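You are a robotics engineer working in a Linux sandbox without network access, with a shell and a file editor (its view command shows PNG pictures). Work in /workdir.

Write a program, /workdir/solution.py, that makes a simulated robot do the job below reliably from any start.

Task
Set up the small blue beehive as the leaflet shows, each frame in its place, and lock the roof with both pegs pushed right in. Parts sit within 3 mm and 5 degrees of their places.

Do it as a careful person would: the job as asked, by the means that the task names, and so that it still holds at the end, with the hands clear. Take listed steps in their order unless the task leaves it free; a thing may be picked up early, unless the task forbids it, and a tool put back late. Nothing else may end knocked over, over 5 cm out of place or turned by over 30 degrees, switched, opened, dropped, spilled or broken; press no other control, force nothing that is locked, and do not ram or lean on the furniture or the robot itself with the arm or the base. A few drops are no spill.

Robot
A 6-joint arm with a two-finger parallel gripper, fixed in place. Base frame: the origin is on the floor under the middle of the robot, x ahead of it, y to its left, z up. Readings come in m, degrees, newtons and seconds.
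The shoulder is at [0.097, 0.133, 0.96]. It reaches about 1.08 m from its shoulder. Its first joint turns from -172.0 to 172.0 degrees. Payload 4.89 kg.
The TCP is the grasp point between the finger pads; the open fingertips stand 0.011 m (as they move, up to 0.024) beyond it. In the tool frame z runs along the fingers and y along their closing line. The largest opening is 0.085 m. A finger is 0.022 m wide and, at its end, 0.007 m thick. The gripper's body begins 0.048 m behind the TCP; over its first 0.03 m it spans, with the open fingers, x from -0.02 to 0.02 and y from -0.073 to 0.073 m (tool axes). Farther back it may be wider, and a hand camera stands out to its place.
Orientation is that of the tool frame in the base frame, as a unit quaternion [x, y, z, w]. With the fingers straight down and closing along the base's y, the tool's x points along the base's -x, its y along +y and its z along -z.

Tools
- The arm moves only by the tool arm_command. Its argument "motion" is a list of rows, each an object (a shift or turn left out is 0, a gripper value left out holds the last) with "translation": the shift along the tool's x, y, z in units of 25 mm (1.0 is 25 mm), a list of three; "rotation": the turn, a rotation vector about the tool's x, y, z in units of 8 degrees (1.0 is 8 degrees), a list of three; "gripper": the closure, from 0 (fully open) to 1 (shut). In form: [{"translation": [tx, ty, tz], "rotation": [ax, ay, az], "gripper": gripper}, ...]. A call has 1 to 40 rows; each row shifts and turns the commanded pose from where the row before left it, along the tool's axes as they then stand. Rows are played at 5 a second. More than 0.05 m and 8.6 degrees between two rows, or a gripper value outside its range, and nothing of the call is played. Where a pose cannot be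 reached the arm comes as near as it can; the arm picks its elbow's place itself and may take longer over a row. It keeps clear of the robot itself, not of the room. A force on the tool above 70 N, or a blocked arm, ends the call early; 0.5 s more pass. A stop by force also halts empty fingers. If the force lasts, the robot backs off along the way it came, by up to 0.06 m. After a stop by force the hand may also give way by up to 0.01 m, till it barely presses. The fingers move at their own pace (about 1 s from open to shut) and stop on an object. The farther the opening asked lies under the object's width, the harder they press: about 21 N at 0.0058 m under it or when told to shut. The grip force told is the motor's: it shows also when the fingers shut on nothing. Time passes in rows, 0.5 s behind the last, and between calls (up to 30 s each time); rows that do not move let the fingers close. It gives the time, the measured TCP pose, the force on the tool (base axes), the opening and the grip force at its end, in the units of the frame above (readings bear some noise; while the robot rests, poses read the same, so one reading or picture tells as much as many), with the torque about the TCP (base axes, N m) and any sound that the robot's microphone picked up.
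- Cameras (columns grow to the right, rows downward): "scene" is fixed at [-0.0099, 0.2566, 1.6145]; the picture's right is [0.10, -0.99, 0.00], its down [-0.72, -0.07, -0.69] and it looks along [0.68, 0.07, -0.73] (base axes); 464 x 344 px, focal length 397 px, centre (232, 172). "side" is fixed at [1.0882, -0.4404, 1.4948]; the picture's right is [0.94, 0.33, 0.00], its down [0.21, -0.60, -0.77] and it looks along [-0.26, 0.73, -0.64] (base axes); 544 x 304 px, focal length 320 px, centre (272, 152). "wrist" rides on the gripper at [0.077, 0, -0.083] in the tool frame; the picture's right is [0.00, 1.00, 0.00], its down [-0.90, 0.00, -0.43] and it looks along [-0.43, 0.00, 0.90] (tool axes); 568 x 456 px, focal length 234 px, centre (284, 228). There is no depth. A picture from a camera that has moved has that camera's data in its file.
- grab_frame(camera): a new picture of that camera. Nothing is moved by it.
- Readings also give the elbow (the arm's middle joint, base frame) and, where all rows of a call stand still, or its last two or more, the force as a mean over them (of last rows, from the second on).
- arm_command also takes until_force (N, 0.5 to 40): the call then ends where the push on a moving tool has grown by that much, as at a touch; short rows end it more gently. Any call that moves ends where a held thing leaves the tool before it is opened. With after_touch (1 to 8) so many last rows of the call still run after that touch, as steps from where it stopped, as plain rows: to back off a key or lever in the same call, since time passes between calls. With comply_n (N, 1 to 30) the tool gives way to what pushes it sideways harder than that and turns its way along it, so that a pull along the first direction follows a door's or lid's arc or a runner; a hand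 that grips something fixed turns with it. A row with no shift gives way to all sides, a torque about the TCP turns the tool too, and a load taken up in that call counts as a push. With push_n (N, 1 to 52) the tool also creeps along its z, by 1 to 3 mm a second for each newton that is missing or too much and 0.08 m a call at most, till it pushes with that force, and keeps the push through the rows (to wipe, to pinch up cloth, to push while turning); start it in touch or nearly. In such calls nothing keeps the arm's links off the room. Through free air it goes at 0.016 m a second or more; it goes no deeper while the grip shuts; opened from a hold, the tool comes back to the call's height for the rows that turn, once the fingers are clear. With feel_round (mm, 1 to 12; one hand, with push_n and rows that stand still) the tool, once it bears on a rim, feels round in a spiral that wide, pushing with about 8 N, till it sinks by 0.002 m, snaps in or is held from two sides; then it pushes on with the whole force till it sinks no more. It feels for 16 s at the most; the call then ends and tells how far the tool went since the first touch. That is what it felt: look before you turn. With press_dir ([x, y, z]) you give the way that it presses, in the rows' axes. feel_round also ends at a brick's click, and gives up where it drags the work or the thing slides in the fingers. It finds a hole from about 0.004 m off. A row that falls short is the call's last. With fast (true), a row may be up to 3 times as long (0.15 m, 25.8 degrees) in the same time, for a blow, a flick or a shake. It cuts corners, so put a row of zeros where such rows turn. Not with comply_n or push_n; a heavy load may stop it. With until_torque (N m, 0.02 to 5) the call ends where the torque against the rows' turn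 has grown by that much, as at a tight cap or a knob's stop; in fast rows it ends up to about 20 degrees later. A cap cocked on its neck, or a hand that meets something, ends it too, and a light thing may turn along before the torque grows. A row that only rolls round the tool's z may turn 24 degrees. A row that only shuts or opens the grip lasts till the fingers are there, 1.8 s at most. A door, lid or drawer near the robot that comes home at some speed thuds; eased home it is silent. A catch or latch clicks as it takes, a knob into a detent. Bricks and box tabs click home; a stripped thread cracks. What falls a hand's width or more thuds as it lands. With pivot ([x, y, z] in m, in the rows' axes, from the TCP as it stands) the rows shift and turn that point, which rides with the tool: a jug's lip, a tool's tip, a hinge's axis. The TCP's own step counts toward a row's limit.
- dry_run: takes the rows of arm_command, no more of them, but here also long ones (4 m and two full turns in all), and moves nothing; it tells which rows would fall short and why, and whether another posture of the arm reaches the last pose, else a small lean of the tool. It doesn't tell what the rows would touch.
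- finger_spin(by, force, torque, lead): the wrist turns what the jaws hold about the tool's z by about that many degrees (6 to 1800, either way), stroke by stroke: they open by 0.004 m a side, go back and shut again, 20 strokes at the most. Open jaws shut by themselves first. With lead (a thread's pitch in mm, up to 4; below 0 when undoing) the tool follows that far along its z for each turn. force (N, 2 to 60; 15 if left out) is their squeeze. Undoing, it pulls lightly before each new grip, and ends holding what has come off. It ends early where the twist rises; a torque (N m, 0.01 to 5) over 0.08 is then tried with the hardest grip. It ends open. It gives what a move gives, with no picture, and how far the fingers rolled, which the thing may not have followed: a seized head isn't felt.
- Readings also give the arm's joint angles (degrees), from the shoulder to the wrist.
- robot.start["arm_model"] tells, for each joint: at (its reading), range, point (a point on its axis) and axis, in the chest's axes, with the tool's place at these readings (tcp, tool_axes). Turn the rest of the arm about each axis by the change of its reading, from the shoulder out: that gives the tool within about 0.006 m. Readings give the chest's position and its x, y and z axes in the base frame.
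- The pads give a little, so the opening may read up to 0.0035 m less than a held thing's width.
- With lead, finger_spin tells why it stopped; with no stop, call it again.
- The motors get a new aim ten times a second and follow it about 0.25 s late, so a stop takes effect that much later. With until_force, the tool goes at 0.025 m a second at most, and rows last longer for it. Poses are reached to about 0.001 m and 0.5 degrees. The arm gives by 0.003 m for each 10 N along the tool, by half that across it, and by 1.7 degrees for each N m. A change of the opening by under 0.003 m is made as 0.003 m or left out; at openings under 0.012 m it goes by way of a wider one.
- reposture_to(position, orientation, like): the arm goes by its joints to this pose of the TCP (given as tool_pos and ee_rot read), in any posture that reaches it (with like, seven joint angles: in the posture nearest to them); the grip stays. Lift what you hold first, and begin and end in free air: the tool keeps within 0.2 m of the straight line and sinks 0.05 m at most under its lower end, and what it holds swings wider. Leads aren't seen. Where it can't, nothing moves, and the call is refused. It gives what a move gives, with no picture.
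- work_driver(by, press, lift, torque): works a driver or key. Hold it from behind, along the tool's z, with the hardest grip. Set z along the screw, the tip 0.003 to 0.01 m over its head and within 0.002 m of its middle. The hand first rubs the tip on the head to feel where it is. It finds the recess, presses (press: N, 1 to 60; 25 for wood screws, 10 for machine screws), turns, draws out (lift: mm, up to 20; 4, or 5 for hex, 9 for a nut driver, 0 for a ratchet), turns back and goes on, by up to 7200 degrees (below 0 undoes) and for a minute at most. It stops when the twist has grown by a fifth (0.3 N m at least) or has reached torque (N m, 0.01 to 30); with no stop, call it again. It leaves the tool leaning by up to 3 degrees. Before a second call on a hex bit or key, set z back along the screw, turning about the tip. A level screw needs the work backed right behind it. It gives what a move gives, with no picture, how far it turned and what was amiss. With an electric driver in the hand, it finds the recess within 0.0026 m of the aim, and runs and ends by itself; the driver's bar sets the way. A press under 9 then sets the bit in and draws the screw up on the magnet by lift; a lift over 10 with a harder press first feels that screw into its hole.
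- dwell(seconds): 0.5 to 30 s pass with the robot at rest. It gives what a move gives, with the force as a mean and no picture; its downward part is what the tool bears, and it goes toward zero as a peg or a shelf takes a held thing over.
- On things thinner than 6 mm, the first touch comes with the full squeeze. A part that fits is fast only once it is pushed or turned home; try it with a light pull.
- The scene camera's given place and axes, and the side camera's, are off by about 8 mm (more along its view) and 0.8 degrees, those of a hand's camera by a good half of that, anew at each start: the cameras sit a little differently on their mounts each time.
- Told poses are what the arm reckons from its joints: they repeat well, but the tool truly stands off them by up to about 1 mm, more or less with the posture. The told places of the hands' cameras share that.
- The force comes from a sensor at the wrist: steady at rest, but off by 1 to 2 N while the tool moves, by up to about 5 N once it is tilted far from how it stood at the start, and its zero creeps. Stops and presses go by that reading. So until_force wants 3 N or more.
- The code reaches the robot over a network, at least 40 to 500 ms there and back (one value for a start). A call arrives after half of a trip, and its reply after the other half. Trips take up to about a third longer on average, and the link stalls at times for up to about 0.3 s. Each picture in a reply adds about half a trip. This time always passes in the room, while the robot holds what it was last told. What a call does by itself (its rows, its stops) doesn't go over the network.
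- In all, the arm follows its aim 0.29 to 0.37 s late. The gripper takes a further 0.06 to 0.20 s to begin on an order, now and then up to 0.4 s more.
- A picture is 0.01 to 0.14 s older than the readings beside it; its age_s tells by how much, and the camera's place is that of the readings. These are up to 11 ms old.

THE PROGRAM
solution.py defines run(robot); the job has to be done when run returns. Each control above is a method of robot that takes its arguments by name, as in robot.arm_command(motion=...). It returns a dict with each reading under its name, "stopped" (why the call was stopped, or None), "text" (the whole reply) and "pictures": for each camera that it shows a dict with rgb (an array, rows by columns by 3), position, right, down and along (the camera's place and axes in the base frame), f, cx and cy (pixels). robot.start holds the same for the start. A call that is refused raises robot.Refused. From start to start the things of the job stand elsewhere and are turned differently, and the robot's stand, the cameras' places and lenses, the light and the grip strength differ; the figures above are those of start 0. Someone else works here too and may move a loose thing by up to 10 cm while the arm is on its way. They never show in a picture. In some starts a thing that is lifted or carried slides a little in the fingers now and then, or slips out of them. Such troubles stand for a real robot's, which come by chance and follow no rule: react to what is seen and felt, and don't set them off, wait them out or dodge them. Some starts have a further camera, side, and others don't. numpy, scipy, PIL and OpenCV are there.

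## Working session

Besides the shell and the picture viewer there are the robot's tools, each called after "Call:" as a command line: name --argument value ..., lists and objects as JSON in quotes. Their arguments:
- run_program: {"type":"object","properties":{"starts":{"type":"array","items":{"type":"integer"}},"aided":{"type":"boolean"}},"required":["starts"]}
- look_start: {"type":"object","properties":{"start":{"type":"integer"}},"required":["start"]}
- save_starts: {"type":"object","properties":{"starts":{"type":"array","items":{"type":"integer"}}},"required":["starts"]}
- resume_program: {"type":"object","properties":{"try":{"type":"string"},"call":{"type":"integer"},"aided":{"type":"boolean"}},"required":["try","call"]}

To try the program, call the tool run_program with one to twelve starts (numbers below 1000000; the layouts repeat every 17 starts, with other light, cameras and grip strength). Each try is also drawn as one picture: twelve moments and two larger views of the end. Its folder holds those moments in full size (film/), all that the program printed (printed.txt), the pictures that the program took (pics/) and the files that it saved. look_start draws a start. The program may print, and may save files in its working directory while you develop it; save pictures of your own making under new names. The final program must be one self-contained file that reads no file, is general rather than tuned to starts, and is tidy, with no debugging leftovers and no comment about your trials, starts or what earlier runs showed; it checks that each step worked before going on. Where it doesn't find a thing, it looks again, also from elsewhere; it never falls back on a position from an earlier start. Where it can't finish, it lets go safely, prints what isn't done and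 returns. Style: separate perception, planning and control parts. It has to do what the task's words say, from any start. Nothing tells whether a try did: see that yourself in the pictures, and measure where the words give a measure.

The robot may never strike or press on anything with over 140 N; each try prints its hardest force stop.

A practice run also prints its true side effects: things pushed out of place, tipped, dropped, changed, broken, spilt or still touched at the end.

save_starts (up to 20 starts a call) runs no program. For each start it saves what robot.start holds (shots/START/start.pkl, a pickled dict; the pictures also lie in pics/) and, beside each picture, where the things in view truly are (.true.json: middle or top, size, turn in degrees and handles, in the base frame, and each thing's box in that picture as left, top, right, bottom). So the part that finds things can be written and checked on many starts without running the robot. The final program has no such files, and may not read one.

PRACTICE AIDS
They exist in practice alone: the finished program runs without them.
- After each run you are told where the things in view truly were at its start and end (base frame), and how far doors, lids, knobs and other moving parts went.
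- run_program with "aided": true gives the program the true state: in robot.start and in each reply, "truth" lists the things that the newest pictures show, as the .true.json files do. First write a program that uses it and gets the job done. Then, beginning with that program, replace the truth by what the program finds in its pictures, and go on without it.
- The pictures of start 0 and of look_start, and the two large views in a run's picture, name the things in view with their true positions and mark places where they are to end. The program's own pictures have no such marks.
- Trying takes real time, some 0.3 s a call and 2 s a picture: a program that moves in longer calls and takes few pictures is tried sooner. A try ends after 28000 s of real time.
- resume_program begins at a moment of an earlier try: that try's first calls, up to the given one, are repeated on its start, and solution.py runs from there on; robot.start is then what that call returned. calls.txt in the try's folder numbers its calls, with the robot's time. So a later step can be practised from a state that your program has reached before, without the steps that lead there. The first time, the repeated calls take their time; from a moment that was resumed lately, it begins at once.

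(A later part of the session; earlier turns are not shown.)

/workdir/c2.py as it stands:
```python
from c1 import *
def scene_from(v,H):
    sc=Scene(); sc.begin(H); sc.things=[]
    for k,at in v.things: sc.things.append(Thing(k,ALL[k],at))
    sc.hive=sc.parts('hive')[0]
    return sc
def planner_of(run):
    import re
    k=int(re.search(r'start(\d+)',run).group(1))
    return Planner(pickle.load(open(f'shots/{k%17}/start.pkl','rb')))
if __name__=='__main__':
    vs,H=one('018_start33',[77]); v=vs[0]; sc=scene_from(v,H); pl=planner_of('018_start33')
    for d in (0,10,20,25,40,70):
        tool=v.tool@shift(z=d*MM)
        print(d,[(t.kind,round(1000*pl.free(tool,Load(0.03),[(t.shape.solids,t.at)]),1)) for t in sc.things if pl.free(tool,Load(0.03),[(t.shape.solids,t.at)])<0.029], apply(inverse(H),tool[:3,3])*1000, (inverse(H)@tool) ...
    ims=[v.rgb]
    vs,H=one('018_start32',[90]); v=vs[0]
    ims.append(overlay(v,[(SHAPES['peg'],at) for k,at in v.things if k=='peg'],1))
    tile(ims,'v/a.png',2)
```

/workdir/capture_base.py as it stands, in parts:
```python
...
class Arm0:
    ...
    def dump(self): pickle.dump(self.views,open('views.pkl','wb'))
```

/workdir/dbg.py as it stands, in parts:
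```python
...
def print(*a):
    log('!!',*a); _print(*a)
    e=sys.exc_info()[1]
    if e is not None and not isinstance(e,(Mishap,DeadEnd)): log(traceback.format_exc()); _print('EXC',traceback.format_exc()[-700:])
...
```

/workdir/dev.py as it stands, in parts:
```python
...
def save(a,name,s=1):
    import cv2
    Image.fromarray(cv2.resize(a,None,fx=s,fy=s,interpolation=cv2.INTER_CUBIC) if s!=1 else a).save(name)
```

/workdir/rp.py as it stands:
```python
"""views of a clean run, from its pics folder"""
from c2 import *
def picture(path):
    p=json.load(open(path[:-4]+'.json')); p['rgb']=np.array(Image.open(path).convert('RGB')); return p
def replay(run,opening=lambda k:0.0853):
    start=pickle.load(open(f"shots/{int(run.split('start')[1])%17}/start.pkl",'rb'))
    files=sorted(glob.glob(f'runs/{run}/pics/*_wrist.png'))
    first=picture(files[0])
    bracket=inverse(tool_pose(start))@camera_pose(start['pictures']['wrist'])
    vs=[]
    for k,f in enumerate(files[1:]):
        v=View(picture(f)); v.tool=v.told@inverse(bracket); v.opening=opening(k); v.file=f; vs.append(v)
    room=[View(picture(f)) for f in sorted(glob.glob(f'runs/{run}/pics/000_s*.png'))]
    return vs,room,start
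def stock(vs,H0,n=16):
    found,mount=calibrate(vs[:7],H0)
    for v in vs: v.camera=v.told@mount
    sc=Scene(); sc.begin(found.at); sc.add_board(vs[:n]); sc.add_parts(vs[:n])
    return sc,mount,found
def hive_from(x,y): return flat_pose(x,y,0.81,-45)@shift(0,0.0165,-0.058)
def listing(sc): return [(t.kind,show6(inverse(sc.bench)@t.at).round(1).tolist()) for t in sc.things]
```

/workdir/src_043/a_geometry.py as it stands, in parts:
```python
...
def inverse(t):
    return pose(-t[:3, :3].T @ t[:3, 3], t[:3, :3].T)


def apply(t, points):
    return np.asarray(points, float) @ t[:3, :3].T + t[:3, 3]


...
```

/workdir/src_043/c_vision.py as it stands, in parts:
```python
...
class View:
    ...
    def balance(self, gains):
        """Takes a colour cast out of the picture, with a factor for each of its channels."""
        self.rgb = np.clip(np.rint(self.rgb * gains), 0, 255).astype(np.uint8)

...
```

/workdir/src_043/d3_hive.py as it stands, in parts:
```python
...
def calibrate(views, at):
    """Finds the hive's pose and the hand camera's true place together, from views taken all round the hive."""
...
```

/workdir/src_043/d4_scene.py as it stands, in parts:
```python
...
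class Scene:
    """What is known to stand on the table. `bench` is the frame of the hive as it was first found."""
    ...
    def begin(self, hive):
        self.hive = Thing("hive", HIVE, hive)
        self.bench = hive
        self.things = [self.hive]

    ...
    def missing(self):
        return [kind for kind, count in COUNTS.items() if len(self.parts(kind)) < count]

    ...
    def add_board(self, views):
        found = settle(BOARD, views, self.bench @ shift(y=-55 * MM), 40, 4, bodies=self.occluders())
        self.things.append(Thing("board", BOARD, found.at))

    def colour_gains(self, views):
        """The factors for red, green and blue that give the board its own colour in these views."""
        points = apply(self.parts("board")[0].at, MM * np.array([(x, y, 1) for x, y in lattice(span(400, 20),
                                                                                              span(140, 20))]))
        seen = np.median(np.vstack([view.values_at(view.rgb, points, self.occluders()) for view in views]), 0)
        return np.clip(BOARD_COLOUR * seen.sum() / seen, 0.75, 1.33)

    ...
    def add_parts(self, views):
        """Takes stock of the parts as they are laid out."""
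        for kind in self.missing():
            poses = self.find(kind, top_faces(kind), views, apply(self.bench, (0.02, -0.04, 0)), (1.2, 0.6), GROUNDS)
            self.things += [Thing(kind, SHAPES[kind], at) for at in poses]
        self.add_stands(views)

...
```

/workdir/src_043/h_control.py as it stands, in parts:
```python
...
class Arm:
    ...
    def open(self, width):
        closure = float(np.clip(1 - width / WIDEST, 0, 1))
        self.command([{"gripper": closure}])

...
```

```bash
cd /workdir && cat src/d1_find.py; cat src/h_control.py
```

```text
# ======================================================================================
# Perception: finding parts
# ======================================================================================

def ramp(values, low, high):
    return np.clip((values - low) / (high - low), 0, 1)


class Colours:
    """How much each pixel of a picture looks like each of the kit's colours, from 0 to 1."""

    def __init__(self, rgb, valid):
        red, green, blue = np.moveaxis(rgb.astype(np.float32), -1, 0)
        total = red + green + blue + 30
        self.valid = valid
        self.redder, self.yellower = 100 * (red - green) / total, 100 * (green - blue) / total
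        self.light = total / (np.percentile(total[valid], 65) if valid.any() else 1.0)

    def like(self, colour):
        redder, yellower, light = self.redder, self.yellower, self.light
        return self.valid * {
            "blue": lambda: ramp(redder + yellower, 0, -5),
            "red": lambda: ramp(redder - yellower, 10, 18) * ramp(redder, 20, 27),
            "green": lambda: ramp(redder, 0, -5) * ramp(yellower, 3, 8),
            "yellow": lambda: ramp(yellower - redder, 1, 6) * ramp(yellower, 11, 15) * ramp(redder, -2, 3),
            "amber": lambda: ramp(np.degrees(np.arctan2(yellower, redder)), 60, 50),
            "pink": lambda: ramp(redder, 4, 8) * ramp(yellower, 4, 1.5) * ramp(light, 0.5, 0.8),
            "grey": lambda: ramp(np.hypot(redder, yellower), 7, 4) * ramp(light, 0.4, 0.6),
            "wood": lambda: ramp(redder, 2, 5) * ramp(redder, 24, 18) * ramp(yellower, 3, 6) * ramp(light, 0.6, 0.85),
            "brown": lambda: ramp(redder, 2, 6) * ramp(redder, 28, 22) * ramp(light, 0.95, 0.7),
            "dark": lambda: ramp(light, 0.8, 0.5)}[colour]()


class Chart:
    """A level rectangle of the room, drawn from the views as seen from straight above."""

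    def __init__(self, views, frame, size, cell):
        self.frame, self.cell = frame, cell
        self.counts = np.rint(np.asarray(size) / cell).astype(int)
        xs, ys = (cell * (np.arange(count) - count / 2) for count in self.counts)
        points = apply(frame, np.dstack([*np.meshgrid(xs, ys), np.zeros(self.counts[::-1])]))
        self.cover = np.zeros(self.counts[::-1], np.float32)
        rgb = np.zeros((*self.cover.shape, 3), np.float32)
        field = np.zeros(self.cover.shape, np.complex64)
        for view in views:
            pixels = view.project(points)[0].astype(np.float32)
            steep = (view.eye[2] - frame[2, 3]) / np.linalg.norm(points - view.eye, axis=2)
            weight = (cv2.remap(view.open_sight, pixels, None, cv2.INTER_NEAREST) * np.maximum(steep, 0) ** 3
                      * (steep > 0.45)).astype(np.float32)
            if weight.any():
                left, top, width, height = cv2.boundingRect((weight > 0).astype(np.uint8))
                part = np.s_[top:top + height, left:left + width]
                signal, seen = (cv2.remap(image, pixels[part], None, cv2.INTER_LINEAR, borderMode=cv2.BORDER_REPLICATE)
                                for image in (view.signal, view.rgb))
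                field[part] += weight[part] * edge_field(signal)
                rgb[part] += weight[part][..., None] * seen
                self.cover += weight
        self.colours = Colours(rgb / np.maximum(self.cover, 1e-3)[..., None], self.cover > 0)
        self.layers = edge_layers(field / np.maximum(self.cover, 1e-3), 1)

    def total(self, images, offsets):
        """The mean of the images, each moved back by its offset in the chart's plane."""
        cells = np.rint(offsets[:, :2] / self.cell).astype(int)
        rows, columns = self.cover.shape
        total = np.zeros((rows, columns), np.uint16)
        for image, (x, y) in zip(images, cells):
            if abs(x) < columns and abs(y) < rows:
                total[max(-y, 0):rows - max(y, 0), max(-x, 0):columns - max(x, 0)] += \
                    image[max(y, 0):rows + min(y, 0), max(x, 0):columns + min(x, 0)]
        return total * np.float32(1 / 255 / len(cells))

    def matches(self, face, count):
        """The best places for a part's top face in the chart, each as a score and a pose of the part."""
        likeness = {colour: (255 * self.colours.like(colour)).astype(np.uint8) for colour in face.colours}
        step = min(12.0, np.degrees(2.5 * self.cell / face.radius))
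        yaws = np.linspace(0, face.period, int(face.period / step) + 1, endpoint=False)
        best, best_yaw = np.zeros_like(self.cover), np.zeros_like(self.cover)
        for yaw in yaws:
            turned = turn(Z, yaw)
            score = np.sqrt(np.multiply(*(
                self.total([self.layers[k] for k in layer_of(apply(turned, normals))], apply(turned, points))
                for points, normals in face.sides)))
            for colour, points in face.colours.items():
                score *= 0.15 + 0.85 * self.total([likeness[colour]] * len(points), apply(turned, points))
            best_yaw[score > best] = yaw
            np.maximum(best, score, out=best)
        found = []
        for _ in range(count):
            row, column = np.unravel_index(best.argmax(), best.shape)
            place = self.cell * (np.array([column, row]) - self.counts / 2)
            found.append((float(best[row, column]),
                          self.frame @ flat_pose(*place, 0, best_yaw[row, column]) @ face.to_part))
            cv2.circle(best, (int(column), int(row)), int(14 * MM / self.cell), 0, -1)
        return found


class Face:
    """The top face by which a resting part is found: points on its outline, and points that have known colours.

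    `rest` is the part's pose over the ground, `centre` the middle of the face (mm, in the part's frame), and the
    outline repeats after a turn by `period`. Edges along and across count apart, so that stripes do not match.
    """

    def __init__(self, shape, rest, centre, period, tags=None, **colours):
        middle = apply(rest, MM * np.array(centre, float))
        self.height, self.period = middle[2], period
        self.to_part = pose(-middle) @ rest
        self.colours = {colour: MM * np.array([(x, y, 0) for x, y in spots]) for colour, spots in colours.items()}
        points = apply(self.to_part, shape.points)
        normals = np.cross(shape.tangents @ rest[:3, :3].T, Z)
        on_face = ((np.abs(points[:, 2]) < 4 * MM) & (np.linalg.norm(normals, axis=1) > 0.95)
                   & np.isin(shape.kinds, Shape.SHARP) & np.isin(shape.point_tags, tags or shape.tags))
        self.radius = np.linalg.norm(points[on_face], axis=1).max()
        self.sides = []
        for across in (False, True):
            chosen = np.flatnonzero(on_face & ((np.abs(normals[:, 0]) > np.abs(normals[:, 1])) == across))
            chosen = chosen[np.linspace(0, len(chosen) - 1, min(len(chosen), 20)).astype(int)]
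            self.sides.append((points[chosen] * (1, 1, 0), normals[chosen]))


def resting(shape, rotation):
    """The pose of a part that lies on the ground, turned this way."""
    return shift(z=-apply(rotation, shape.corners)[:, 2].min()) @ rotation


def lattice(xs, ys):
    return list(itertools.product(xs, ys))


HIVE, BOARD, RACK, HOLDER = hive_shape(), board_shape(), rack_shape(), holder_shape()
SHAPES = {"roof": roof_shape(), "crown board": crown_shape(), "feeder": frame_shape("feeder"),
          "honey frame": frame_shape("honey"), "wax frame": frame_shape("wax"), "gate": gate_shape(),
          "queen cage": cage_shape(), "cork": cork_shape(), "peg": peg_shape()}
COUNTS = dict.fromkeys(SHAPES, 1) | {"honey frame": 2, "wax frame": 2, "peg": 2}
BODY_COLOURS = {"feeder": "green", "gate": "yellow", "queen cage": "pink", "roof": "grey", "peg": "brown"}


def top_faces(kind):
    """The faces that a part of this kind shows from above as it stands or lies."""
    shape, upright, racked = SHAPES[kind], np.eye(4), shift(z=97 * MM)
    face = functools.partial(Face, shape)
    if kind == "roof":
        return [face(upright, (0, 0, 118), 180, ["handle"], brown=lattice((-40, -20, 0, 20, 40), (0,)),
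                     grey=lattice((-60, 0, 60), (-35, 35)))]
    if kind == "crown board":
        return [face(upright, (0, 0, 11), 360, dark=[(-18, -9), (-18, 9), (69, 0), (75, 0)])]
    if kind == "feeder":
        return [face(racked, (0, 0, 0), 180, green=lattice((-9, 9), (-50, 0, 50)))]
    if kind == "honey frame":
        return [face(racked, (0, 0, 0), 180, red=lattice((-3, 3), (-28, 0, 28)))]
    if kind == "wax frame":
        return [face(racked, (0, 0, 0), 180, wood=lattice((-4, 4), (-52, -25, 0, 25, 52)))]
    if kind == "gate":
        return [face(upright, (0, 0, 52), 180, yellow=lattice((-18, -6, 6, 18), (0,)))]
    if kind == "queen cage":
        return [face(upright, (0, 0, 54), 180, pink=lattice((-4, 4), (-12, 0, 12))),
                face(resting(shape, turn(Y, 86)), (-5, 0, 27), 180, pink=lattice((-23, 0, 23), (-12, 12)))]
    if kind == "cork":
        return [face(upright, (0, 0, 23), 1, ["head"], wood=lattice((-6, 6), (-6, 6)))]
    return [face(shift(z=8 * MM), (0, -12, 8), 180, ["head"], brown=lattice((-4, 4), (-8, 0, 8)))]


def tumbled_faces(kind):
    """Further faces of the small parts, whose edges are too short or round to find them by once they have tumbled."""
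    shape = SHAPES[kind]
    if kind == "cork":
        upside_down, on_side = resting(shape, turn(X, 180)), resting(shape, turn(X, 90))
        return [Face(shape, upside_down, (0, 0, 0), 1, ["stub"], wood=lattice((-4, 4), (-4, 4))),
                Face(cork_section(), on_side, (0, 0, 14), 360, wood=lattice((-5, 0, 5), (-5, 0, 8)))]
    if kind == "peg":
        return [Face(shape, resting(shape, turn(X, 90)), (0, 0, 0), 90, ["head"], brown=lattice((-6, 6), (-6, 6)))]
    return []


def nearest_views(views, point, count):
    """The views that show a point best."""
    showing = [view for view in views if view.sees(point[None])[0]]
    return sorted(showing, key=lambda view: np.linalg.norm(view.eye - point))[:count]


def overlaps(shape, at, bodies, depth=1.5 * MM):
    """Whether a part at this pose would stand inside one of the bodies."""
    cores = [solid.middle for solid in shape.solids]
    return (np.mean(room_at(apply(at, shape.surface), bodies) < -depth) > 0.03
            or room_at(apply(at, cores), bodies).min() < -depth - 1.5 * MM)


def borne(point, bodies):
    """Whether something lies right under a point."""
    return room_at([point - 3 * MM * Z], bodies)[0] < 0


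def find(shape, faces, views, area, size, levels, bodies, count):
    """Poses of up to `count` parts that rest on one of the levels of an area with one of these faces up."""
    matches = []
    for face, level in itertools.product(faces, levels):
        chart = Chart(views, area @ shift(z=level + face.height), size, 1.5 * MM)
        for score, at in chart.matches(face, count + 6):
            top = at @ inverse(face.to_part)
            if score > 0.26 and borne(top[:3, 3] - face.height * Z, bodies) and not overlaps(shape, at, bodies):
                matches.append((score, top, face))
    fits = []
    for score, top, face in sorted(matches, key=lambda match: -match[0])[:count + 6]:
        near = nearest_views(views, top[:3, 3], 4)
        if not near:
            continue
        for angle in (0, 180) if face.period == 180 else (0,):
            found = settle(shape, near, top @ turn(Z, angle) @ face.to_part, 3, 6, bodies=bodies, tries=1)
            if found.good(max(0.45, 0.85 - score), 50) and stands_out(shape, near, found.at, bodies):
                fits.append((score + found.support * found.count / (found.count + 30), found.at))
    poses = []
    for _, at in sorted(fits, key=lambda pair: -pair[0]):
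        if len(poses) < count and not overlaps(shape, at, bodies + [(shape.solids, other) for other in poses]):
            poses.append(at)
    return poses
# ======================================================================================
# Control
# ======================================================================================

ROW_SHIFT, ROW_TURN, MOST_ROWS = 0.025, 8.0, 40
AIM_SLACK = freedom(0.7, 0.35)
STILL = {"translation": [0.0, 0.0, 0.0]}
TALLEST = 125 * MM


class Mishap(Exception):
    """Something went otherwise than planned, and may be tried again."""


class DeadEnd(Exception):
    """The job cannot be finished."""


class Arm:
    """The arm and its gripper. Rows count from the pose last asked for, the aim, which the tool stands a little off."""

    def __init__(self, robot, bracket):
        self.robot = robot
        self.bracket = bracket
        self.mount, self.gains = np.eye(4), np.ones(3)
        self.aim = tool_pose(robot.start)
        self.note(robot.start)

    def note(self, reply):
        self.at = tool_pose(reply)
        self.opening = reply["gripper_width"]
        self.stopped = reply.get("stopped")

    def command(self, rows, **options):
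        try:
            self.note(self.robot.arm_command(motion=rows, **options))
        except self.robot.Refused as refusal:
            self.aim = self.at
            raise Mishap(f"a move was refused: {refusal}") from None

    def play(self, poses, **options):
        """Runs through the poses, a row for each, and comes to rest. Tells whether nothing stopped it."""
        path = [self.aim, *poses]
        steps = [untwist(inverse(a) @ b) for a, b in zip(path, poses)]
        rows = [{"translation": (step[:3] / ROW_SHIFT).tolist(), "rotation": (np.degrees(step[3:]) / ROW_TURN).tolist()}
                for step in steps] + [STILL] * 2
        for first in range(0, len(rows), MOST_ROWS):
            self.command(rows[first:first + MOST_ROWS], **options)
            if self.stopped:
                break
        self.aim = poses[-1]
        if self.stopped:
            self.aim = min((blend(a, b, share) for a, b in zip(path, poses) for share in np.linspace(0, 1, 6)),
                           key=lambda tool: gap(tool, self.at)[0])
        self.aim = self.at @ twist(np.clip(untwist(inverse(self.at) @ self.aim), -AIM_SLACK, AIM_SLACK))
        return not self.stopped

    def follow(self, legs, laden=False):
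        """Follows a route, easing in and out of each leg. Tells whether it got to the end."""
        step, turn_step = (0.02, 4.0) if laden else (0.03, 5.2)
        poses = []
        for leg in legs:
            shares = np.linspace(0, 1, int(max(leg.length / step, leg.angle / turn_step)) + 3)[1:]
            poses += [leg.along(share * share * (3 - 2 * share)) for share in shares]
        if not self.play(poses):
            return False
        distance, angle = gap(self.at, poses[-1])
        return distance < 4 * MM and angle < 2

    def feel(self, end, force, step=2 * MM):
        """Goes straight to a pose in short rows, unless the push on the tool grows by the force on the way."""
        return self.play(line(self.aim, end).poses(step, 1.0)[1:], until_force=force)

    def trim(self, end, axes, slack):
        """Poses are reached to a millimetre only: asks for others nearby until the tool is true along these axes."""
        for _ in range(4):
            miss = axes @ (end - self.at)[:3, 3]
            if np.linalg.norm(miss) < slack:
                break
            self.play([pose(miss @ axes) @ self.aim])

    def open(self, width):
        closure = float(np.clip(1 - width / WIDEST, 0, 1))
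        self.command([{"gripper": closure}])

    def shut(self):
        self.open(0.0)

    def look(self):
        view = View(self.robot.grab_frame(camera="wrist")["pictures"]["wrist"])
        self.at = view.told @ inverse(self.bracket)
        view.camera, view.tool, view.opening = view.told @ self.mount, self.at, self.opening
        view.balance(self.gains)
        return view


class Mover:
    """Moves the hand, and the part that it holds, by free ways among the things that are known."""

    def __init__(self, arm, planner, scene):
        self.arm, self.planner, self.scene = arm, planner, scene
        self.held, self.width, self.bumped = None, 0.0, False

    def load(self):
        return Load(self.arm.opening) if self.held is None else Load(self.width, self.held.shape, self.held.local)

    def holds(self):
        return self.held is not None and self.arm.opening > self.width - 5 * MM

    def check_hold(self):
        if self.held is not None and not self.holds():
            raise Mishap(f"the {self.held.kind} slipped out")

    def follow(self, legs):
        arrived = self.arm.follow(legs, self.held is not None)
        self.check_hold()
        if not arrived:
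            raise Mishap("the arm did not get through")

    def feel(self, tool, force, step):
        """Goes straight towards a pose until something is touched. Tells how far the tool is still from it."""
        self.bumped |= not self.arm.feel(tool, force, step)
        self.check_hold()
        return gap(self.arm.at, tool)[0]

    def reach(self, tool, force, step):
        """Goes straight to a pose, ready for a touch. Tells whether it got there. A single stop may be noise."""
        return any(self.feel(tool, force, step) < 2.5 * MM or not self.arm.stopped for _ in range(2))

    def travel(self, tool, unseen=()):
        """Goes to a pose by a free way; the empty hand keeps high if it can. Tells whether there was a way."""
        route = functools.partial(self.planner.route, self.arm.at, tool, self.load(),
                                  [*self.scene.bodies(self.held), *unseen])
        legs = (self.held is None and route([self.scene.blanket(TALLEST)])) or route()
        if legs:
            self.follow(legs)
        return bool(legs)

    def visit(self, point, distance, heading=0, lean=-15, height=TALLEST, shows=None):
        """A view of a point, taken from above everything of this height; None if there is no place for it."""
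        unseen = [self.scene.blanket(height)]
        for tool in self.planner.viewpoints(point, distance, yaw_of(self.scene.bench) + 90 + heading, lean):
            if (self.planner.free(tool, self.load(), self.scene.bodies(self.held) + unseen) > 15 * MM
                    and (shows is None or shows((tool @ self.planner.bracket)[:3, 3])) and self.travel(tool, unseen)):
                return self.arm.look()
        return None

    def back_off(self):
        """Draws the empty hand back from what it is at."""
        start = self.planner.standoff(self.arm.at, self.load(), self.scene.bodies())
        self.follow([line(self.arm.at, self.arm.at @ shift(z=-STANDOFF / 2) if start is None else start)])

    def release(self):
        """Opens the fingers a little. Gives the part that they held."""
        part, self.held = self.held, None
        part.attach(None)
        self.arm.open(self.width + 4 * MM)
        return part
```

```bash
cd /workdir && cat > y1.py <<'E'
from rp import *
vs,room,start=replay('044_start144')
print(len(vs))
H0=hive_from(0.519,0.328)
found,mount=calibrate(vs[:7],H0)
for v in vs: v.camera=v.told@mount
sc=Scene(); sc.begin(found.at); n=16
sc.add_board(vs[:n]); g=sc.colour_gains(vs[:n]); print('gains',g)
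for v in vs: v.balance(g)
sc.add_parts(vs[:n])
for l in listing(sc): print(l)
print('missing',sc.missing())
for k,v in enumerate(vs[:100]):
    a=v.camera[:3,2]; e=v.camera[:3,3]; t=(sc.bench[2,3]+0.05-e[2])/a[2]
    print(k,os.path.basename(v.file)[:3],(1000*apply(inverse(sc.bench),e+t*a)).round(0)[:2],round(t,2),end=' | ')
pickle.dump((mount,g),open('y1.pkl','wb'))
E
timeout 500 python y1.py
```

```text
161
gains [1.02 1.   0.98]
('hive', [0.0, 0.0, 0.0, 0.0, 0.0, 0.0])
('board', [0.4, -55.4, -0.5, 0.1, -0.1, 0.0])
('roof', [312.0, 70.4, 0.5, 0.0, -0.1, 96.2])
('crown board', [-290.9, -130.8, -0.0, 0.0, -0.0, 12.9])
('feeder', [-274.8, 29.4, 97.5, -0.0, 0.0, -0.0])
('honey frame', [-320.8, 29.5, 97.4, 0.0, 0.0, 0.1])
('honey frame', [-229.1, 29.4, 97.1, 0.0, -0.0, 0.1])
('wax frame', [-183.0, 29.3, 97.2, 0.0, -0.0, 0.0])
('wax frame', [-366.5, 29.4, 97.0, 0.0, -0.0, 0.0])
('gate', [298.2, -139.3, -0.2, 0.0, 0.0, 0.6])
('queen cage', [182.2, -96.1, 0.2, 0.0, -0.0, 51.0])
('cork', [234.9, -165.1, -0.2, -0.0, -0.0, 0.8])
('peg', [193.2, -190.8, 7.4, -0.0, -0.0, -167.2])
('peg', [96.8, -187.8, 8.2, 0.0, -0.0, -77.2])
('rack', [-274.6, 29.1, 0.8, -0.0, 0.1, -0.0])
('holder', [298.9, -139.7, 0.1, -0.0, -0.0, 0.2])
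missing []
0 002 [-52.  60.] 0.41 | 1 005 [ 2. 37.] 0.27 | 2 007 [60. 31.] 0.29 | 3 010 [ 33. -31.] 0.27 | 4 013 [ 1. 54.] 0.35 | 5 015 [-57.  33.] 0.29 | 6 018 [-33. -28.] 0.27 | 7 021 [-349.  109.] 0.31 | 8 023 [-199.  109.] 0.31 | 9 026 [-328.  -92.] 0.25 | 10 028 [-118.  -92.] 0.25 | 11 031 [ 82. -92.] 0.25 | 12 033 [262. -92.] 0.25 | 13 036 [422. -72.] 0.25 | 14 038 [352. 110.] 0.31 | 15 041 [202. 130.] 0.31 | 16 044 [ 1. 25.] 0.33 | 17 046 [-98.  39.] 0.33 | 18 049 [99. 37.] 0.33 | 19 051 [ -1. -56.] 0.33 | 20 054 [-21.  18.] 0.33 | 21 057 [ -0. 131.] 0.33 | 22 059 [-99. 144.] 0.33 | 23 062 [ 99. 144.] 0.33 | 24 064 [ 1. 51.] 0.33 | 25 067 [-21. 125.] 0.33 | 26 070 [   0. -100.] 0.33 | 27 072 [-99. -85.] 0.33 | 28 075 [ 98. -87.] 0.33 | 29 077 [  -1. -179.] 0.33 | 30 080 [-30. -99.] 0.33 | 31 082 [219. 131.] 0.33 | 32 085 [120. 144.] 0.33 | 33 087 [320. 133.] 0.33 | 34 090 [219.  50.] 0.33 | 35 092 [190. 131.] 0.33 | 36 095 [ 299. -126.] 0.21 | 37 097 [ 280. -134.] 0.2 | 38 100 [ 315. -137.] 0.2 | 39 102 [ 298. -159.] 0.27 | 40 106 [-220.  131.] 0.33 | 41 108 [-319.  145.] 0.33 | 42 110 [-121.  144.] 0.33 | 43 113 [-220.   51.] 0.33 | 44 115 [-241.  124.] 0.33 | 45 118 [ 219. -100.] 0.33 | 46 120 [121. -86.] 0.33 | 47 122 [319. -87.] 0.33 | 48 125 [ 220. -179.] 0.33 | 49 128 [ 198. -106.] 0.33 | 50 132 [ 299. -126.] 0.21 | 51 134 [ 281. -133.] 0.2 | 52 136 [ 314. -136.] 0.2 | 53 139 [ 298. -114.] 0.28 | 54 141 [-219.  -98.] 0.33 | 55 143 [-320.  -85.] 0.33 | 56 146 [-121.  -86.] 0.33 | 57 148 [-220. -178.] 0.33 | 58 150 [-241. -105.] 0.33 | 59 153 [429. 132.] 0.34 | 60 155 [342. 144.] 0.33 | 61 157 [545. 145.] 0.34 | 62 159 [430.  50.] 0.33 | 63 163 [420. 124.] 0.33 | 64 166 [-440.  132.] 0.33 | 65 168 [-540.  145.] 0.34 | 66 171 [-340.  144.] 0.33 | 67 173 [-440.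   51.] 0.33 | 68 175 [-461.  124.] 0.33 | 69 179 [440. -99.] 0.33 | 70 181 [341. -86.] 0.33 | 71 183 [539. -87.] 0.33 | 72 185 [ 439. -179.] 0.33 | 73 189 [ 419. -106.] 0.33 | 74 192 [ 300. -125.] 0.21 | 75 194 [ 282. -132.] 0.2 | 76 197 [ 316. -135.] 0.2 | 77 199 [ 299. -125.] 0.26 | 78 202 [ 301. -150.] 0.18 | 79 205 [ 302. -192.] 0.09 | 80 207 [ 302. -194.] 0.09 | 81 212 [  2. -93.] 0.16 | 82 214 [  4. -78.] 0.15 | 83 220 [  1. -69.] 0.2 | 84 223 [-228.   58.] 0.24 | 85 226 [-227.   24.] 0.17 | 86 231 [-70.  51.] 0.3 | 87 233 [-70.  15.] 0.21 | 88 240 [-70.  41.] 0.28 | 89 243 [-318.   56.] 0.24 | 90 247 [-319.   23.] 0.17 | 91 251 [37. 51.] 0.3 | 92 253 [38. 13.] 0.21 | 93 258 [37. 33.] 0.26 | 94 261 [-182.   56.] 0.24 | 95 265 [-181.   23.] 0.17 | 96 269 [-34.  50.] 0.3 | 97 271 [-36.  55.] 0.3 | 98 273 [-35.  16.] 0.21 | 99 279 [-35.  38.] 0.26 | 
```

```bash
cd /workdir && cat src/c_vision.py; sed -n 1,200p src/d2_fallen.py; cat c2.py | head -60
```

```text
# ======================================================================================
# Perception: pictures, and shapes fitted to their edges
# ======================================================================================

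DIRECTIONS = 12


class View:
    """One picture with its camera. A hand camera's view also knows the tool's pose and opening."""

    def __init__(self, picture, tool=None, opening=None):
        self.rgb = np.ascontiguousarray(picture["rgb"][..., :3]).astype(np.uint8)
        self.height, self.width = self.rgb.shape[:2]
        self.focal = float(picture["f"])
        self.centre = np.array([picture["cx"], picture["cy"]], float) - 0.5
        self.told = self.camera = camera_pose(picture)
        self.tool, self.opening = tool, opening
        red, green, blue = np.moveaxis(self.rgb.astype(np.float32), 2, 0)
        channels = np.dstack([(red + green + blue) / 3, 1.1 * (red - green), 0.9 * ((red + green) / 2 - blue)])
        self.signal = cv2.GaussianBlur(channels, (0, 0), 0.7)
        self.edge_maps = {}

    @property
    def eye(self):
        return self.camera[:3, 3]

    def project(self, points):
        """Pixels of points in the base frame, and whether each lies inside the picture."""
        local = apply(inverse(self.camera), points)
        pixels = self.centre + self.focal * local[..., :2] / np.maximum(local[..., 2:], 1e-3)
        inside = ((local[..., 2] > 0.01) & (pixels >= 3).all(-1)
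                  & (pixels[..., 0] <= self.width - 4) & (pixels[..., 1] <= self.height - 4))
        return pixels, inside

    def rays(self, pixels):
        flat = (np.asarray(pixels, float) - self.centre) / self.focal
        return unit(np.concatenate([flat, np.ones_like(flat[..., :1])], -1) @ self.camera[:3, :3].T)

    def on_level(self, pixels, height):
        """Where the rays through these pixels meet a level plane."""
        rays = self.rays(pixels)
        return self.eye + rays * ((height - self.eye[2]) / np.minimum(rays[..., 2:], -1e-3))

    def open_sight(self):
        """A picture that is 1 where the room shows, and 0 at its own border and where the hand is in the way."""
        mask = np.zeros((self.height, self.width), np.uint8)
        mask[3:-3, 3:-3] = 1
        for solid in hand_solids(round(self.opening / MM)) if self.tool is not None else ():
            cv2.fillConvexPoly(mask, cv2.convexHull(np.rint(self.project(apply(self.tool, solid.corners))[0])
                                                    .astype(np.int32)), 0)
        return cv2.erode(mask, np.ones((7, 7), np.uint8)).astype(np.float32)

    def balance(self, gains):
        """Takes a colour cast out of the picture, with a factor for each of its channels."""
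        self.rgb = np.clip(np.rint(self.rgb * gains), 0, 255).astype(np.uint8)

    @property
    def colours(self):
        return Colours(cv2.blur(self.rgb, (3, 3)), self.open_sight > 0)

    def sees(self, points, bodies=()):
        """Which points are in the picture, with neither the hand nor one of the bodies before them."""
        seen = self.project(points)[1]
        if self.tool is not None:
            seen[seen] = ~hidden(self.eye, points[seen], [(hand_solids(round(self.opening / MM)), self.tool)], 1 * MM)
        seen[seen] = ~hidden(self.eye, points[seen], bodies)
        return seen

    def values_at(self, image, points, bodies):
        """The values that an image of this view has at those of the points that show in it."""
        return sample(image.astype(np.float32), self.project(points[self.sees(points, bodies)])[0])

    def edge_map(self, slack):
        if slack not in self.edge_maps:
            self.edge_maps[slack] = edge_layers(edge_field(self.signal), slack)
        return self.edge_maps[slack]


def edge_field(signal):
    """The edges in a picture as complex numbers: the size tells how clear one is, the angle is twice its normal's.

    Only thin, well aligned edges count, so that wood grain and soft shadows do not.
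    """
    fine = signal - cv2.GaussianBlur(signal, (0, 0), 3.0)
    dx, dy = cv2.Sobel(fine, -1, 1, 0, scale=0.25), cv2.Sobel(fine, -1, 0, 1, scale=0.25)
    real, imaginary = (cv2.GaussianBlur(cv2.transform(part, np.ones((1, 3))), (0, 0), 1.0)
                       for part in (dx * dx - dy * dy, 2 * dx * dy))
    energy = np.hypot(real, imaginary)
    floor = 2.0 * np.sqrt(np.median(energy[::3, ::3])) + 0.02 * cv2.blur(signal[..., 0], (5, 5)) + 0.5
    return (real + 1j * imaginary) / (energy + floor ** 2)


def edge_layers(field, slack):
    """For each of a fan of directions, how clear an edge of that direction runs within some pixels of each pixel."""
    clear = np.abs(field) + 1e-6
    disc = cv2.getStructuringElement(cv2.MORPH_ELLIPSE, (2 * slack + 1, 2 * slack + 1))
    layers = []
    for angle in np.arange(DIRECTIONS) * 2 * np.pi / DIRECTIONS:
        aligned = 0.5 + (field.real * float(np.cos(angle)) + field.imag * float(np.sin(angle))) / (2 * clear)
        layer = (255 * clear * np.square(np.square(aligned))).astype(np.uint8)
        layers.append(cv2.GaussianBlur(cv2.dilate(layer, disc), (0, 0), 0.5 + 0.5 * slack) if slack else layer)
    return np.stack(layers)


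def layer_of(normals):
    return np.rint(np.arctan2(normals[:, 1], normals[:, 0]) * DIRECTIONS / np.pi).astype(int) % DIRECTIONS


def sample(image, pixels):
    """The image's values at these pixels, interpolated."""
    flat = np.asarray(pixels, np.float32).reshape(-1, 2)
    padded = np.zeros((-(-max(len(flat), 1) // 512) * 512, 2), np.float32)
    padded[:len(flat)] = flat
    values = cv2.remap(image, padded.reshape(-1, 512, 2), None, cv2.INTER_LINEAR, borderMode=cv2.BORDER_REPLICATE)
    return values.reshape(len(padded), -1)[:len(flat)].reshape(np.shape(pixels)[:-1] + image.shape[2:])


def edge_points(view, shape, at, bodies=()):
    """The shape's edge points that the view shows: their numbers, pixels and normals in the picture."""
    index = np.flatnonzero(shape.facing(apply(inverse(at), view.eye)))
    index = index[view.sees(apply(at, shape.points[index]), [(shape.solids, at), *bodies])]
    pixels = view.project(apply(at, shape.points[index]))[0]
    ahead = view.project(apply(at, shape.points[index] + 0.2 * MM * shape.tangents[index]))[0]
    along = unit(ahead - pixels)
    return index, pixels, np.column_stack([-along[:, 1], along[:, 0]])


def crowded(pixels, normals, edges):
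    """Points that have another edge running so close beside them that the two would blur into one."""
    out = np.zeros(len(pixels), bool)
    if len(pixels) > 1:
        i, j = cKDTree(pixels).query_pairs(4.0, output_type="ndarray").T
        between = np.abs(np.einsum("ij,ij->i", pixels[i] - pixels[j], normals[i]))
        close = ((edges[i] != edges[j]) & (np.abs(np.einsum("ij,ij->i", normals[i], normals[j])) > 0.95)
                 & (between > 0.6) & (between < 2.5))
        out[i[close]] = out[j[close]] = True
    return out


def nearest_edges(view, pixels, normals, edges, reach):
    """For each point, how far along its normal the picture's edge lies, and how clear that edge is (0 to 1)."""
    steps = np.arange(-np.ceil(reach) - 1.5, np.ceil(reach) + 1.75, 0.5)
    along = np.column_stack([normals[:, 1], -normals[:, 0]])
    across = pixels[:, None] + steps[None, :, None] * normals[:, None]
    profile = sum(sample(view.signal, across + side * along[:, None]) for side in (-1.0, 0.0, 1.0)) / 3
    slope = profile[:, 4:] - profile[:, :-4]
    pooled, count = slope.copy(), np.ones(len(pixels))
    joined = (edges[1:] == edges[:-1]) & (np.linalg.norm(np.diff(pixels, axis=0), axis=1) < 12)
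    pooled[1:][joined] += slope[:-1][joined]
    pooled[:-1][joined] += slope[1:][joined]
    count[1:] += joined
    count[:-1] += joined
    strength = np.linalg.norm(pooled, axis=2) / count[:, None]
    before, here, after = strength[:, :-2], strength[:, 1:-1], strength[:, 2:]
    offsets = steps[3:-3] + 0.25 * (before - after) / np.minimum(before - 2 * here + after, -1e-6)
    floor = 4.0 + 0.04 * profile[:, :, 0].mean(1, keepdims=True)
    clear = here ** 2 / (here ** 2 + floor ** 2)
    peaks = (here >= before) & (here > after)
    merit = np.where(peaks, clear * np.sqrt(here) * np.exp(-0.5 * (offsets / (0.7 * reach)) ** 2), 0.0)
    best = (np.arange(len(pixels)), merit.argmax(1))
    found = merit[best] > 0
    return np.where(found, offsets[best], 0.0), np.where(found, clear[best], 0.0)


def motion_terms(view, points, normals):
    """How the points (base frame) move along their normals in the picture, per metre of shift in the base frame."""
    local = apply(inverse(view.camera), points)
    scale = view.focal / local[:, 2:]
    inward = -np.einsum("ij,ij->i", normals, local[:, :2])[:, None] / local[:, 2:]
    return scale * np.hstack([normals, inward]) @ view.camera[:3, :3].T


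def twist_terms(frame, points, terms):
    """The same for a twist of the points in the given frame's own axes."""
    local_terms = terms @ frame[:3, :3]
    return np.hstack([local_terms, np.cross(apply(inverse(frame), points), local_terms)])


def freedom(shifts, turns):
    """How far a pose may be off along (mm) and about (degrees) its own three axes."""
    return np.concatenate([MM * np.broadcast_to(shifts, 3), np.radians(np.broadcast_to(turns, 3))]) + 1e-7


STANDING = freedom((30, 30, 0.4), (0.1, 0.1, 20))


class Fit:
    """A fitted pose. Support is the share of the edge points in view that found their edge."""

    def __init__(self, at, support=0.0, count=0):
        self.at, self.support, self.count = at, support, count
        self.evidence = (support - 0.5) * count

    def good(self, support=0.5, count=20):
        return bool(self.support >= support and self.count >= count)


def measure_edges(view, shape, at, bodies, reach):
    """The shape's edge points in a view, how they move in it, and for each one a row of three figures: by how many
    pixels it misses the picture's edge, how clear that edge is, and its share in a fit. None if too few are in view."""
    index, pixels, normals = edge_points(view, shape, at, bodies)
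    if len(index) < 3:
        return None
    edges, points = shape.edges[index], apply(at, shape.points[index])
    share = np.where(crowded(pixels, normals, edges), 0.2, 1.0) / np.sqrt(np.bincount(edges)[edges])
    figures = np.column_stack([*nearest_edges(view, pixels, normals, edges, reach), share])
    return points, motion_terms(view, points, normals), figures


def robust_step(rows, misses, weights, state, spreads, reach):
    """The change of a state that best undoes the misses, ever less swayed by outliers, and the misses that are left.

    The state is drawn towards zero, each of its values according to its spread.
    """
    left = misses
    for scale in np.geomspace(reach, max(0.3 * reach, 0.45), 4):
        weight = weights / (1 + (left / scale) ** 2) ** 2 / 0.4 ** 2
        normal = rows.T @ (rows * weight[:, None]) + np.diag(spreads ** -2.0)
        step = np.linalg.solve(normal, rows.T @ (weight * misses) - state / spreads ** 2)
        left = misses - rows @ step
    return step, left


def fit(shape, views, at, free=STANDING, reaches=(4, 3, 2, 1.5, 1.5), bodies=(), frame=None):
    """Moves the shape until its edges lie on those in the views, looking so many pixels far in each round.

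    `free` tells how far it may move in the axes of `frame` (if not given, a level frame at its middle).
    """
    frame = pose(apply(at, shape.middle)) if frame is None else frame
    in_frame, moved, result = inverse(frame) @ at, np.eye(4), Fit(at)
    for reach in reaches:
        measured = list(filter(None, (measure_edges(view, shape, result.at, bodies, reach) for view in views)))
        if not measured:
            break
        points, terms, figures = map(np.vstack, zip(*measured))
        misses, clear, share = figures.T
        step, left = robust_step(twist_terms(frame @ moved, points, terms), misses, clear * share,
                                 untwist(moved), free, reach)
        moved = moved @ twist(step)
        result = Fit(frame @ moved @ in_frame, support_of(clear, left), len(left))
    return result


def support_of(clear, misses):
    return float(np.mean((clear > 0.4) & (np.abs(misses) < 1.0)))


def check(shape, views, at, bodies=()):
    """How well the views bear out a pose as it is."""
    return fit(shape, views, at, freedom(0.3, 0.1), (2,), bodies)


def stands_out(shape, views, at, bodies):
    """Whether the views bear out those edges of a part that lie clear of other things. A gap between two has none."""
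    return check(shape.picked(room_at(apply(at, shape.points), bodies) > 2.5 * MM), views, at, bodies).good(0.45)


def edge_scores(shape, views, at, offsets, slack, bodies=(), most=160):
    """How well the shape's edges, as seen at one pose, match the views when moved to each of many poses near it."""
    total, count = np.zeros(len(offsets)), 0
    for view in views:
        index, _, normals = edge_points(view, shape, at, bodies)
        if len(index) < 8:
            continue
        keep = np.linspace(0, len(index) - 1, min(most, len(index))).astype(int)
        layer = layer_of(normals[keep])
        moved = inverse(view.camera) @ at @ offsets
        local = np.einsum("kij,nj->kni", moved[:, :3, :3], shape.points[index[keep]]) + moved[:, None, :3, 3]
        pixels = np.rint(view.centre + view.focal * local[..., :2] / np.maximum(local[..., 2:], 1e-3)).astype(int)
        values = view.edge_map(slack)[layer, np.clip(pixels[..., 1], 0, view.height - 1),
                                      np.clip(pixels[..., 0], 0, view.width - 1)]
        total += values.mean(1) * len(index) / 255
        count += len(index)
    return total / max(count, 1)


def offset_grid(xs=(0,), ys=(0,), zs=(0,), turns=(0,), axis=Z):
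    """All poses made of these shifts (mm) and turns (degrees) about one axis."""
    shifts = MM * np.array(list(itertools.product(xs, ys, zs)), float)
    grid = np.repeat(np.array([turn(axis, angle) for angle in turns]), len(shifts), 0)
    grid[:, :3, 3] = np.tile(shifts, (len(turns), 1))
    return grid


def span(limit, step):
    return step * np.arange(-int(limit / step), int(limit / step) + 1)


def best_fit(shape, views, at, frame, grid, slack, free, bodies=(), tries=3):
    """Tries the shape at each move of a grid, given in a frame's axes, fits the best matches and keeps the best."""
    in_frame = inverse(frame) @ at
    offsets = inverse(in_frame) @ grid @ in_frame
    scores = edge_scores(shape, views, at, offsets, slack, bodies)
    pixel = min(np.linalg.norm(view.eye - apply(at, shape.middle)) / view.focal for view in views)
    marks = shape.points[::max(1, len(shape.points) // 12)]
    places = np.einsum("kij,nj->kni", offsets[:, :3, :3], marks) + offsets[:, None, :3, 3]
    fits = []
    while len(fits) < tries and scores.max() >= 0:
        best = scores.argmax()
        fits.append(fit(shape, views, at @ offsets[best], free, (slack + 2.5, 3, 2, 1.5, 1.5), bodies,
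                        frame @ grid[best]))
        scores[np.linalg.norm(places - places[best], axis=2).max(1) < (2 * slack + 2) * pixel] = -1
    return max(fits, key=lambda found: found.support)


def settle(shape, views, at, shift_mm, turn_degrees, free=STANDING, bodies=(), tries=3):
    """Searches round the rough pose of a part that rests on something level, and fits it there."""
    frame = pose(apply(at, shape.middle))
    pixel = min(np.linalg.norm(view.eye - frame[:3, 3]) / view.focal for view in views) / MM
    step = max(1.5 * pixel, shift_mm / 10)
    radius = np.linalg.norm((apply(at, shape.points) - frame[:3, 3])[:, :2], axis=1).max() / MM
    turn_step = min(8.0, max(np.degrees(1.5 * step / radius), turn_degrees / 10))
    grid = offset_grid(span(shift_mm, step), span(shift_mm, step), turns=span(turn_degrees, turn_step))
    return best_fit(shape, views, at, frame, grid, int(np.clip(round(0.5 * step / pixel), 1, 4)), free, bodies, tries)
# ======================================================================================
# Perception: parts that have fallen and may lie in any way
# ======================================================================================

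ANYHOW = freedom(10, 10)
QUARTER_TURNS = [pose(rotation=matrix) for matrix in Rotation.create_group("O").as_matrix()]


def along_edges(ends, count):
    """Evenly spread points on each of many straight edges, given by their ends."""
    shares = ((np.arange(count) + 0.5) / count)[:, None]
    return ends[:, None, 0] * (1 - shares) + ends[:, None, 1] * shares


def off_edges(points, ends):
    """How far each of the points is from each of the straight edges."""
    runs = ends[:, 1] - ends[:, 0]
    offsets = points[:, None] - ends[:, 0]
    shares = np.clip(np.sum(offsets * runs, -1) / np.sum(runs * runs, -1), 0, 1)
    return np.linalg.norm(offsets - shares[..., None] * runs, axis=-1)


def picture_edges(view, colour):
    """The straight edges in a picture that border on a colour, each as the rays through its two ends."""
    detector, found = cv2.createLineSegmentDetector(), [np.zeros((0, 1, 4))]
    grey, red_green, yellow_blue = np.moveaxis(view.signal, 2, 0)
    for image in (90 * np.log1p(grey / 16), 128 + 200 * red_green / (grey + 30), 60 + 150 * yellow_blue / (grey + 30)):
        lines = detector.detect(np.clip(image, 0, 255).astype(np.uint8))[0]
        found += [] if lines is None else [lines]
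    ends = np.vstack(found).reshape(-1, 2, 2)
    wanted = view.open_sight
    if colour:
        wanted = cv2.dilate(cv2.blur(view.colours.like(colour).astype(np.float32), (3, 3)), np.ones((5, 5), np.uint8))
    keep = (np.linalg.norm(ends[:, 0] - ends[:, 1], axis=1) > 8) & (sample(wanted, along_edges(ends, 5)).mean(1) > 0.35)
    return view.rays(ends[keep])


def edge_evidence(view, ends):
    """How clearly a view shows each of these edges in space, from 0 to 1."""
    pixels, inside = view.project(along_edges(ends, 7))
    runs = pixels[:, -1] - pixels[:, 0]
    columns, rows = np.moveaxis(np.rint(pixels).astype(int) * inside[..., None], 2, 0)
    return (view.edge_map(0)[layer_of(runs[:, ::-1] * (-1, 1))[:, None], rows, columns] * inside).mean(1) / 255


def crossings(view, rays, other, other_rays):
    """Where in space the edges of one view would be if they were edges of another view: their numbers and ends."""
    normals = unit(np.cross(other_rays[:, 0], other_rays[:, 1]))
    depths = (normals @ (other.eye - view.eye))[:, None] / (np.einsum("iek,jk->ije", rays, normals) + 1e-12)
    steep = np.abs(unit(np.cross(rays[:, 0], rays[:, 1])) @ normals.T) < 0.985
    i, j = np.nonzero(steep & ((depths > 0.06) & (depths < 0.6)).all(2))
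    ends = view.eye + depths[i, j][..., None] * rays[i]
    runs = other_rays[j, 1] - other_rays[j, 0]
    one, two = (np.sort(np.einsum("iek,ik->ie", sight, runs)) for sight in (unit(ends - other.eye), other_rays[j]))
    shared = np.minimum(one[:, 1], two[:, 1]) - np.maximum(one[:, 0], two[:, 0])
    keep = shared > 0.45 * np.maximum(one[:, 1] - one[:, 0], two[:, 1] - two[:, 0])
    return i[keep], ends[keep]


def space_edges(views, colour, middle, reach, bodies):
    """Straight edges in space round a point that belong to none of the known bodies, the clearest first."""
    rays, found = [picture_edges(view, colour) for view in views], []
    for view, own in zip(views, rays):
        others = [(other, theirs) for other, theirs in zip(views, rays) if other is not view]
        numbers, ends = map(np.concatenate, zip(*(crossings(view, own, *other) for other in others)))
        scores = sum(np.square(edge_evidence(other, ends)) for other, _ in others)
        free = room_at(along_edges(ends, 3).reshape(-1, 3), bodies).reshape(-1, 3)
        known = np.abs(free).max(1) < 2 * MM
        scores *= np.where(known, 1.5, free.min(1) > -2 * MM)
        order = np.argsort(-scores)
        best = order[np.unique(numbers[order], return_index=True)[1]]
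        best = best[(scores[best] > 0.5) & ~known[best] & (np.linalg.norm(ends[best, 0] - middle, axis=1) < reach)]
        found += zip(scores[best] * np.linalg.norm(ends[best, 0] - ends[best, 1], axis=1) ** 0.3, ends[best])
    edges = np.zeros((0, 2, 3))
    for _, ends in sorted(found, key=lambda pair: -pair[0]):
        if len(edges) < 200 and (off_edges(ends, edges).max(0) > 2.5 * MM).all():
            edges = np.vstack([edges, [ends]])
    return edges


def corner_frames(edges, slack):
    """For each two edges that are square to each other, in both orders: the frame that they span and their ends in it.

    Its x runs along the first edge, its y along the second, and its z leads from the one to the other.
    """
    runs = unit(edges[:, 1] - edges[:, 0])
    i, j = np.nonzero(np.abs(runs @ runs.T) < slack)
    z = unit(np.cross(runs[i], runs[j]))
    axes = np.stack([runs[i], np.cross(z, runs[i]), z], -1)
    first, second = ((edges[k] - edges[i, :1]) @ axes for k in (i, j))
    across = second[:, :, 0].mean(1)[:, None]
    frames = np.tile(np.eye(4), (len(i), 1, 1))
    frames[:, :3, :3], frames[:, :3, 3] = axes, edges[i, 0] + across * runs[i]
    return frames, np.column_stack([first[:, :, 0] - across, second[:, :, 1], second[:, :, 2].mean(1)]), i < j


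def corner_poses(shape, edges):
    """All poses that lay two of the shape's straight edges on two of these edges in space."""
    own_frames, own_ends, _ = corner_frames(np.vstack([shape.straight, shape.straight[:, ::-1]]), 0.01)
    to_part = np.linalg.inv(own_frames)
    frames, ends, once = corner_frames(edges, 0.13)
    poses = [np.zeros((0, 4, 4))]
    for frame, seen in zip(frames[once], ends[once]):
        over = ((own_ends - seen) * (1, -1, 1, -1, 0)).max(1)
        poses.append(frame @ to_part[(over < 4 * MM) & (np.abs(own_ends[:, 4] - seen[4]) < 2 * MM)])
    return np.vstack(poses)


def rough_scores(shape, views, poses):
    """How well each of very many poses matches the edges in the views, without regard to what hides what."""
    index = np.flatnonzero(np.isin(shape.kinds, Shape.SHARP))
    index = index[np.linspace(0, len(index) - 1, 90).astype(int)]
    points, tangents = shape.points[index].T, shape.tangents[index].T
    scores = np.zeros(len(poses))
    for view, first in itertools.product(views, range(0, len(poses), 2000)):
        moved = inverse(view.camera) @ poses[first:first + 2000]
        axes = moved[:, :3, :3]
        local, runs = axes @ points + moved[:, :3, 3:], axes @ tangents
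        facing = np.minimum(*(np.sum(local * (axes @ side[index].T), 1) for side in (shape.normals, shape.others))) < 0
        flat = local[:, :2] / np.maximum(local[:, 2:], 1e-3)
        runs = runs[:, :2] - flat * runs[:, 2:]
        layers = layer_of(np.column_stack([-runs[:, 1].ravel(), runs[:, 0].ravel()])).reshape(facing.shape)
        columns, rows = (np.clip(np.rint(view.centre[k] + view.focal * flat[:, k]), 0, size - 1).astype(int)
                         for k, size in enumerate((view.width, view.height)))
        scores[first:first + 2000] += np.sum(facing * (view.edge_map(1)[layers, rows, columns] / 255 - 0.2), 1)
    return scores


def guess_poses(kind, views, middle, reach, bodies, count=14):
    """Rough poses of a part that lies anyhow round a point, from the straight edges that the views agree on."""
    shape = SHAPES[kind]
    poses = corner_poses(shape, space_edges(views, BODY_COLOURS.get(kind), middle, reach, bodies))
    marks = np.vstack([solid.middle + 0.8 * (solid.corners[:8] - solid.middle) for solid in shape.solids])
    points = np.einsum("kij,nj->kni", poses[:, :3, :3], marks) + poses[:, None, :3, 3]
    free = room_at(points.reshape(-1, 3), bodies).reshape(points.shape[:2]).min(1) > -3 * MM
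    poses, points = poses[free], np.sort(points[free], 1)
    scores, best = rough_scores(shape, views, poses), []
    while len(best) < count and np.isfinite(scores).any():
        best.append(poses[scores.argmax()])
        scores[np.linalg.norm(points - points[scores.argmax()], axis=2).max(1) < 5 * MM] = -np.inf
    return best


def likeliest(shape, views, guesses, bodies):
    """The best fit of a part that lies anyhow: from these guesses, or turned so that it fills the same room."""
    def best_of(poses):
        fits = [fit(shape, views, at, ANYHOW, (5, 4, 3, 2, 1.5, 1.5), bodies) for at in poses]
        return max((found for found in fits if not overlaps(shape, found.at, bodies, 3 * MM)),
                   key=lambda found: found.evidence, default=Fit(np.eye(4)))

    found, size = best_of(guesses), np.ptp(shape.corners, axis=0)
    alike = [pose(shape.middle) @ turned @ pose(-shape.middle) for turned in QUARTER_TURNS
             if np.abs(np.abs(turned[:3, :3] @ size) - size).max() < 6 * MM]
    other = best_of([found.at @ turned for turned in alike]) if found.count else found
    return other if other.evidence > found.evidence + 5 else found


def frame_kind(views, at, bodies):
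    """Tells the feeder and the two kinds of frame apart: by the colour of the body, and by the outline and the colour
    of the red mark on top. Each sign counts less where little of it shows."""
    def seen(image_of, *grid):
        points = apply(at, MM * np.array(list(itertools.product(*grid))))
        return np.concatenate([view.values_at(image_of(view.colours), points, bodies) for view in views])

    bodies = [(SHAPES["wax frame"].solids, at), *bodies]
    comb, rim = ((-9.5, 9.5), span(20, 10), span(10, 10) - 45), ((-9, 9), span(54, 9), (0.5,))
    if sum(np.sum(seen(lambda colours: colours.like("green"), *grid) - 0.3) for grid in (comb, rim)) > 0:
        return "feeder"
    outline = check(SHAPES["honey frame"].only("mark"), views, at, bodies)
    red = seen(lambda colours: colours.like("red"), (-3, 3), span(28, 7), (0.5,))
    amber = seen(lambda colours: colours.like("amber"), *comb) * 2 - 1
    honey = (np.clip(4 * outline.support - 3, -1.5, 1) * min(1, outline.count / 60)
             + 3 * red.sum() / max(len(red), 20) + amber.sum() / max(len(amber), 45))
    return "honey frame" if honey > 0 else "wax frame"
from c1 import *
def scene_from(v,H):
    sc=Scene(); sc.begin(H); sc.things=[]
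    for k,at in v.things: sc.things.append(Thing(k,ALL[k],at))
    sc.hive=sc.parts('hive')[0]
    return sc
def planner_of(run):
    import re
    k=int(re.search(r'start(\d+)',run).group(1))
    return Planner(pickle.load(open(f'shots/{k%17}/start.pkl','rb')))
if __name__=='__main__':
    vs,H=one('018_start33',[77]); v=vs[0]; sc=scene_from(v,H); pl=planner_of('018_start33')
    for d in (0,10,20,25,40,70):
        tool=v.tool@shift(z=d*MM)
        print(d,[(t.kind,round(1000*pl.free(tool,Load(0.03),[(t.shape.solids,t.at)]),1)) for t in sc.things if pl.free(tool,Load(0.03),[(t.shape.solids,t.at)])<0.029], apply(inverse(H),tool[:3,3])*1000, (inverse(H)@tool)[:3,2],(inverse(H)@tool)[:3,0])
    ims=[v.rgb]
    vs,H=one('018_start32',[90]); v=vs[0]
    ims.append(overlay(v,[(SHAPES['peg'],at) for k,at in v.things if k=='peg'],1))
    tile(ims,'v/a.png',2)
```

```bash
cd /workdir && python - <<'E'
from PIL import Image
fs=['095','097','100','102','132','139','192','199']
im=Image.new('RGB',(4*568,2*456))
for i,f in enumerate(fs): im.paste(Image.open(f'runs/044_start144/pics/{f}_wrist.png').convert('RGB'),((i%4)*568,(i//4)*456))
im.save('v/g144.png')
E
```

```text
(no output)
```

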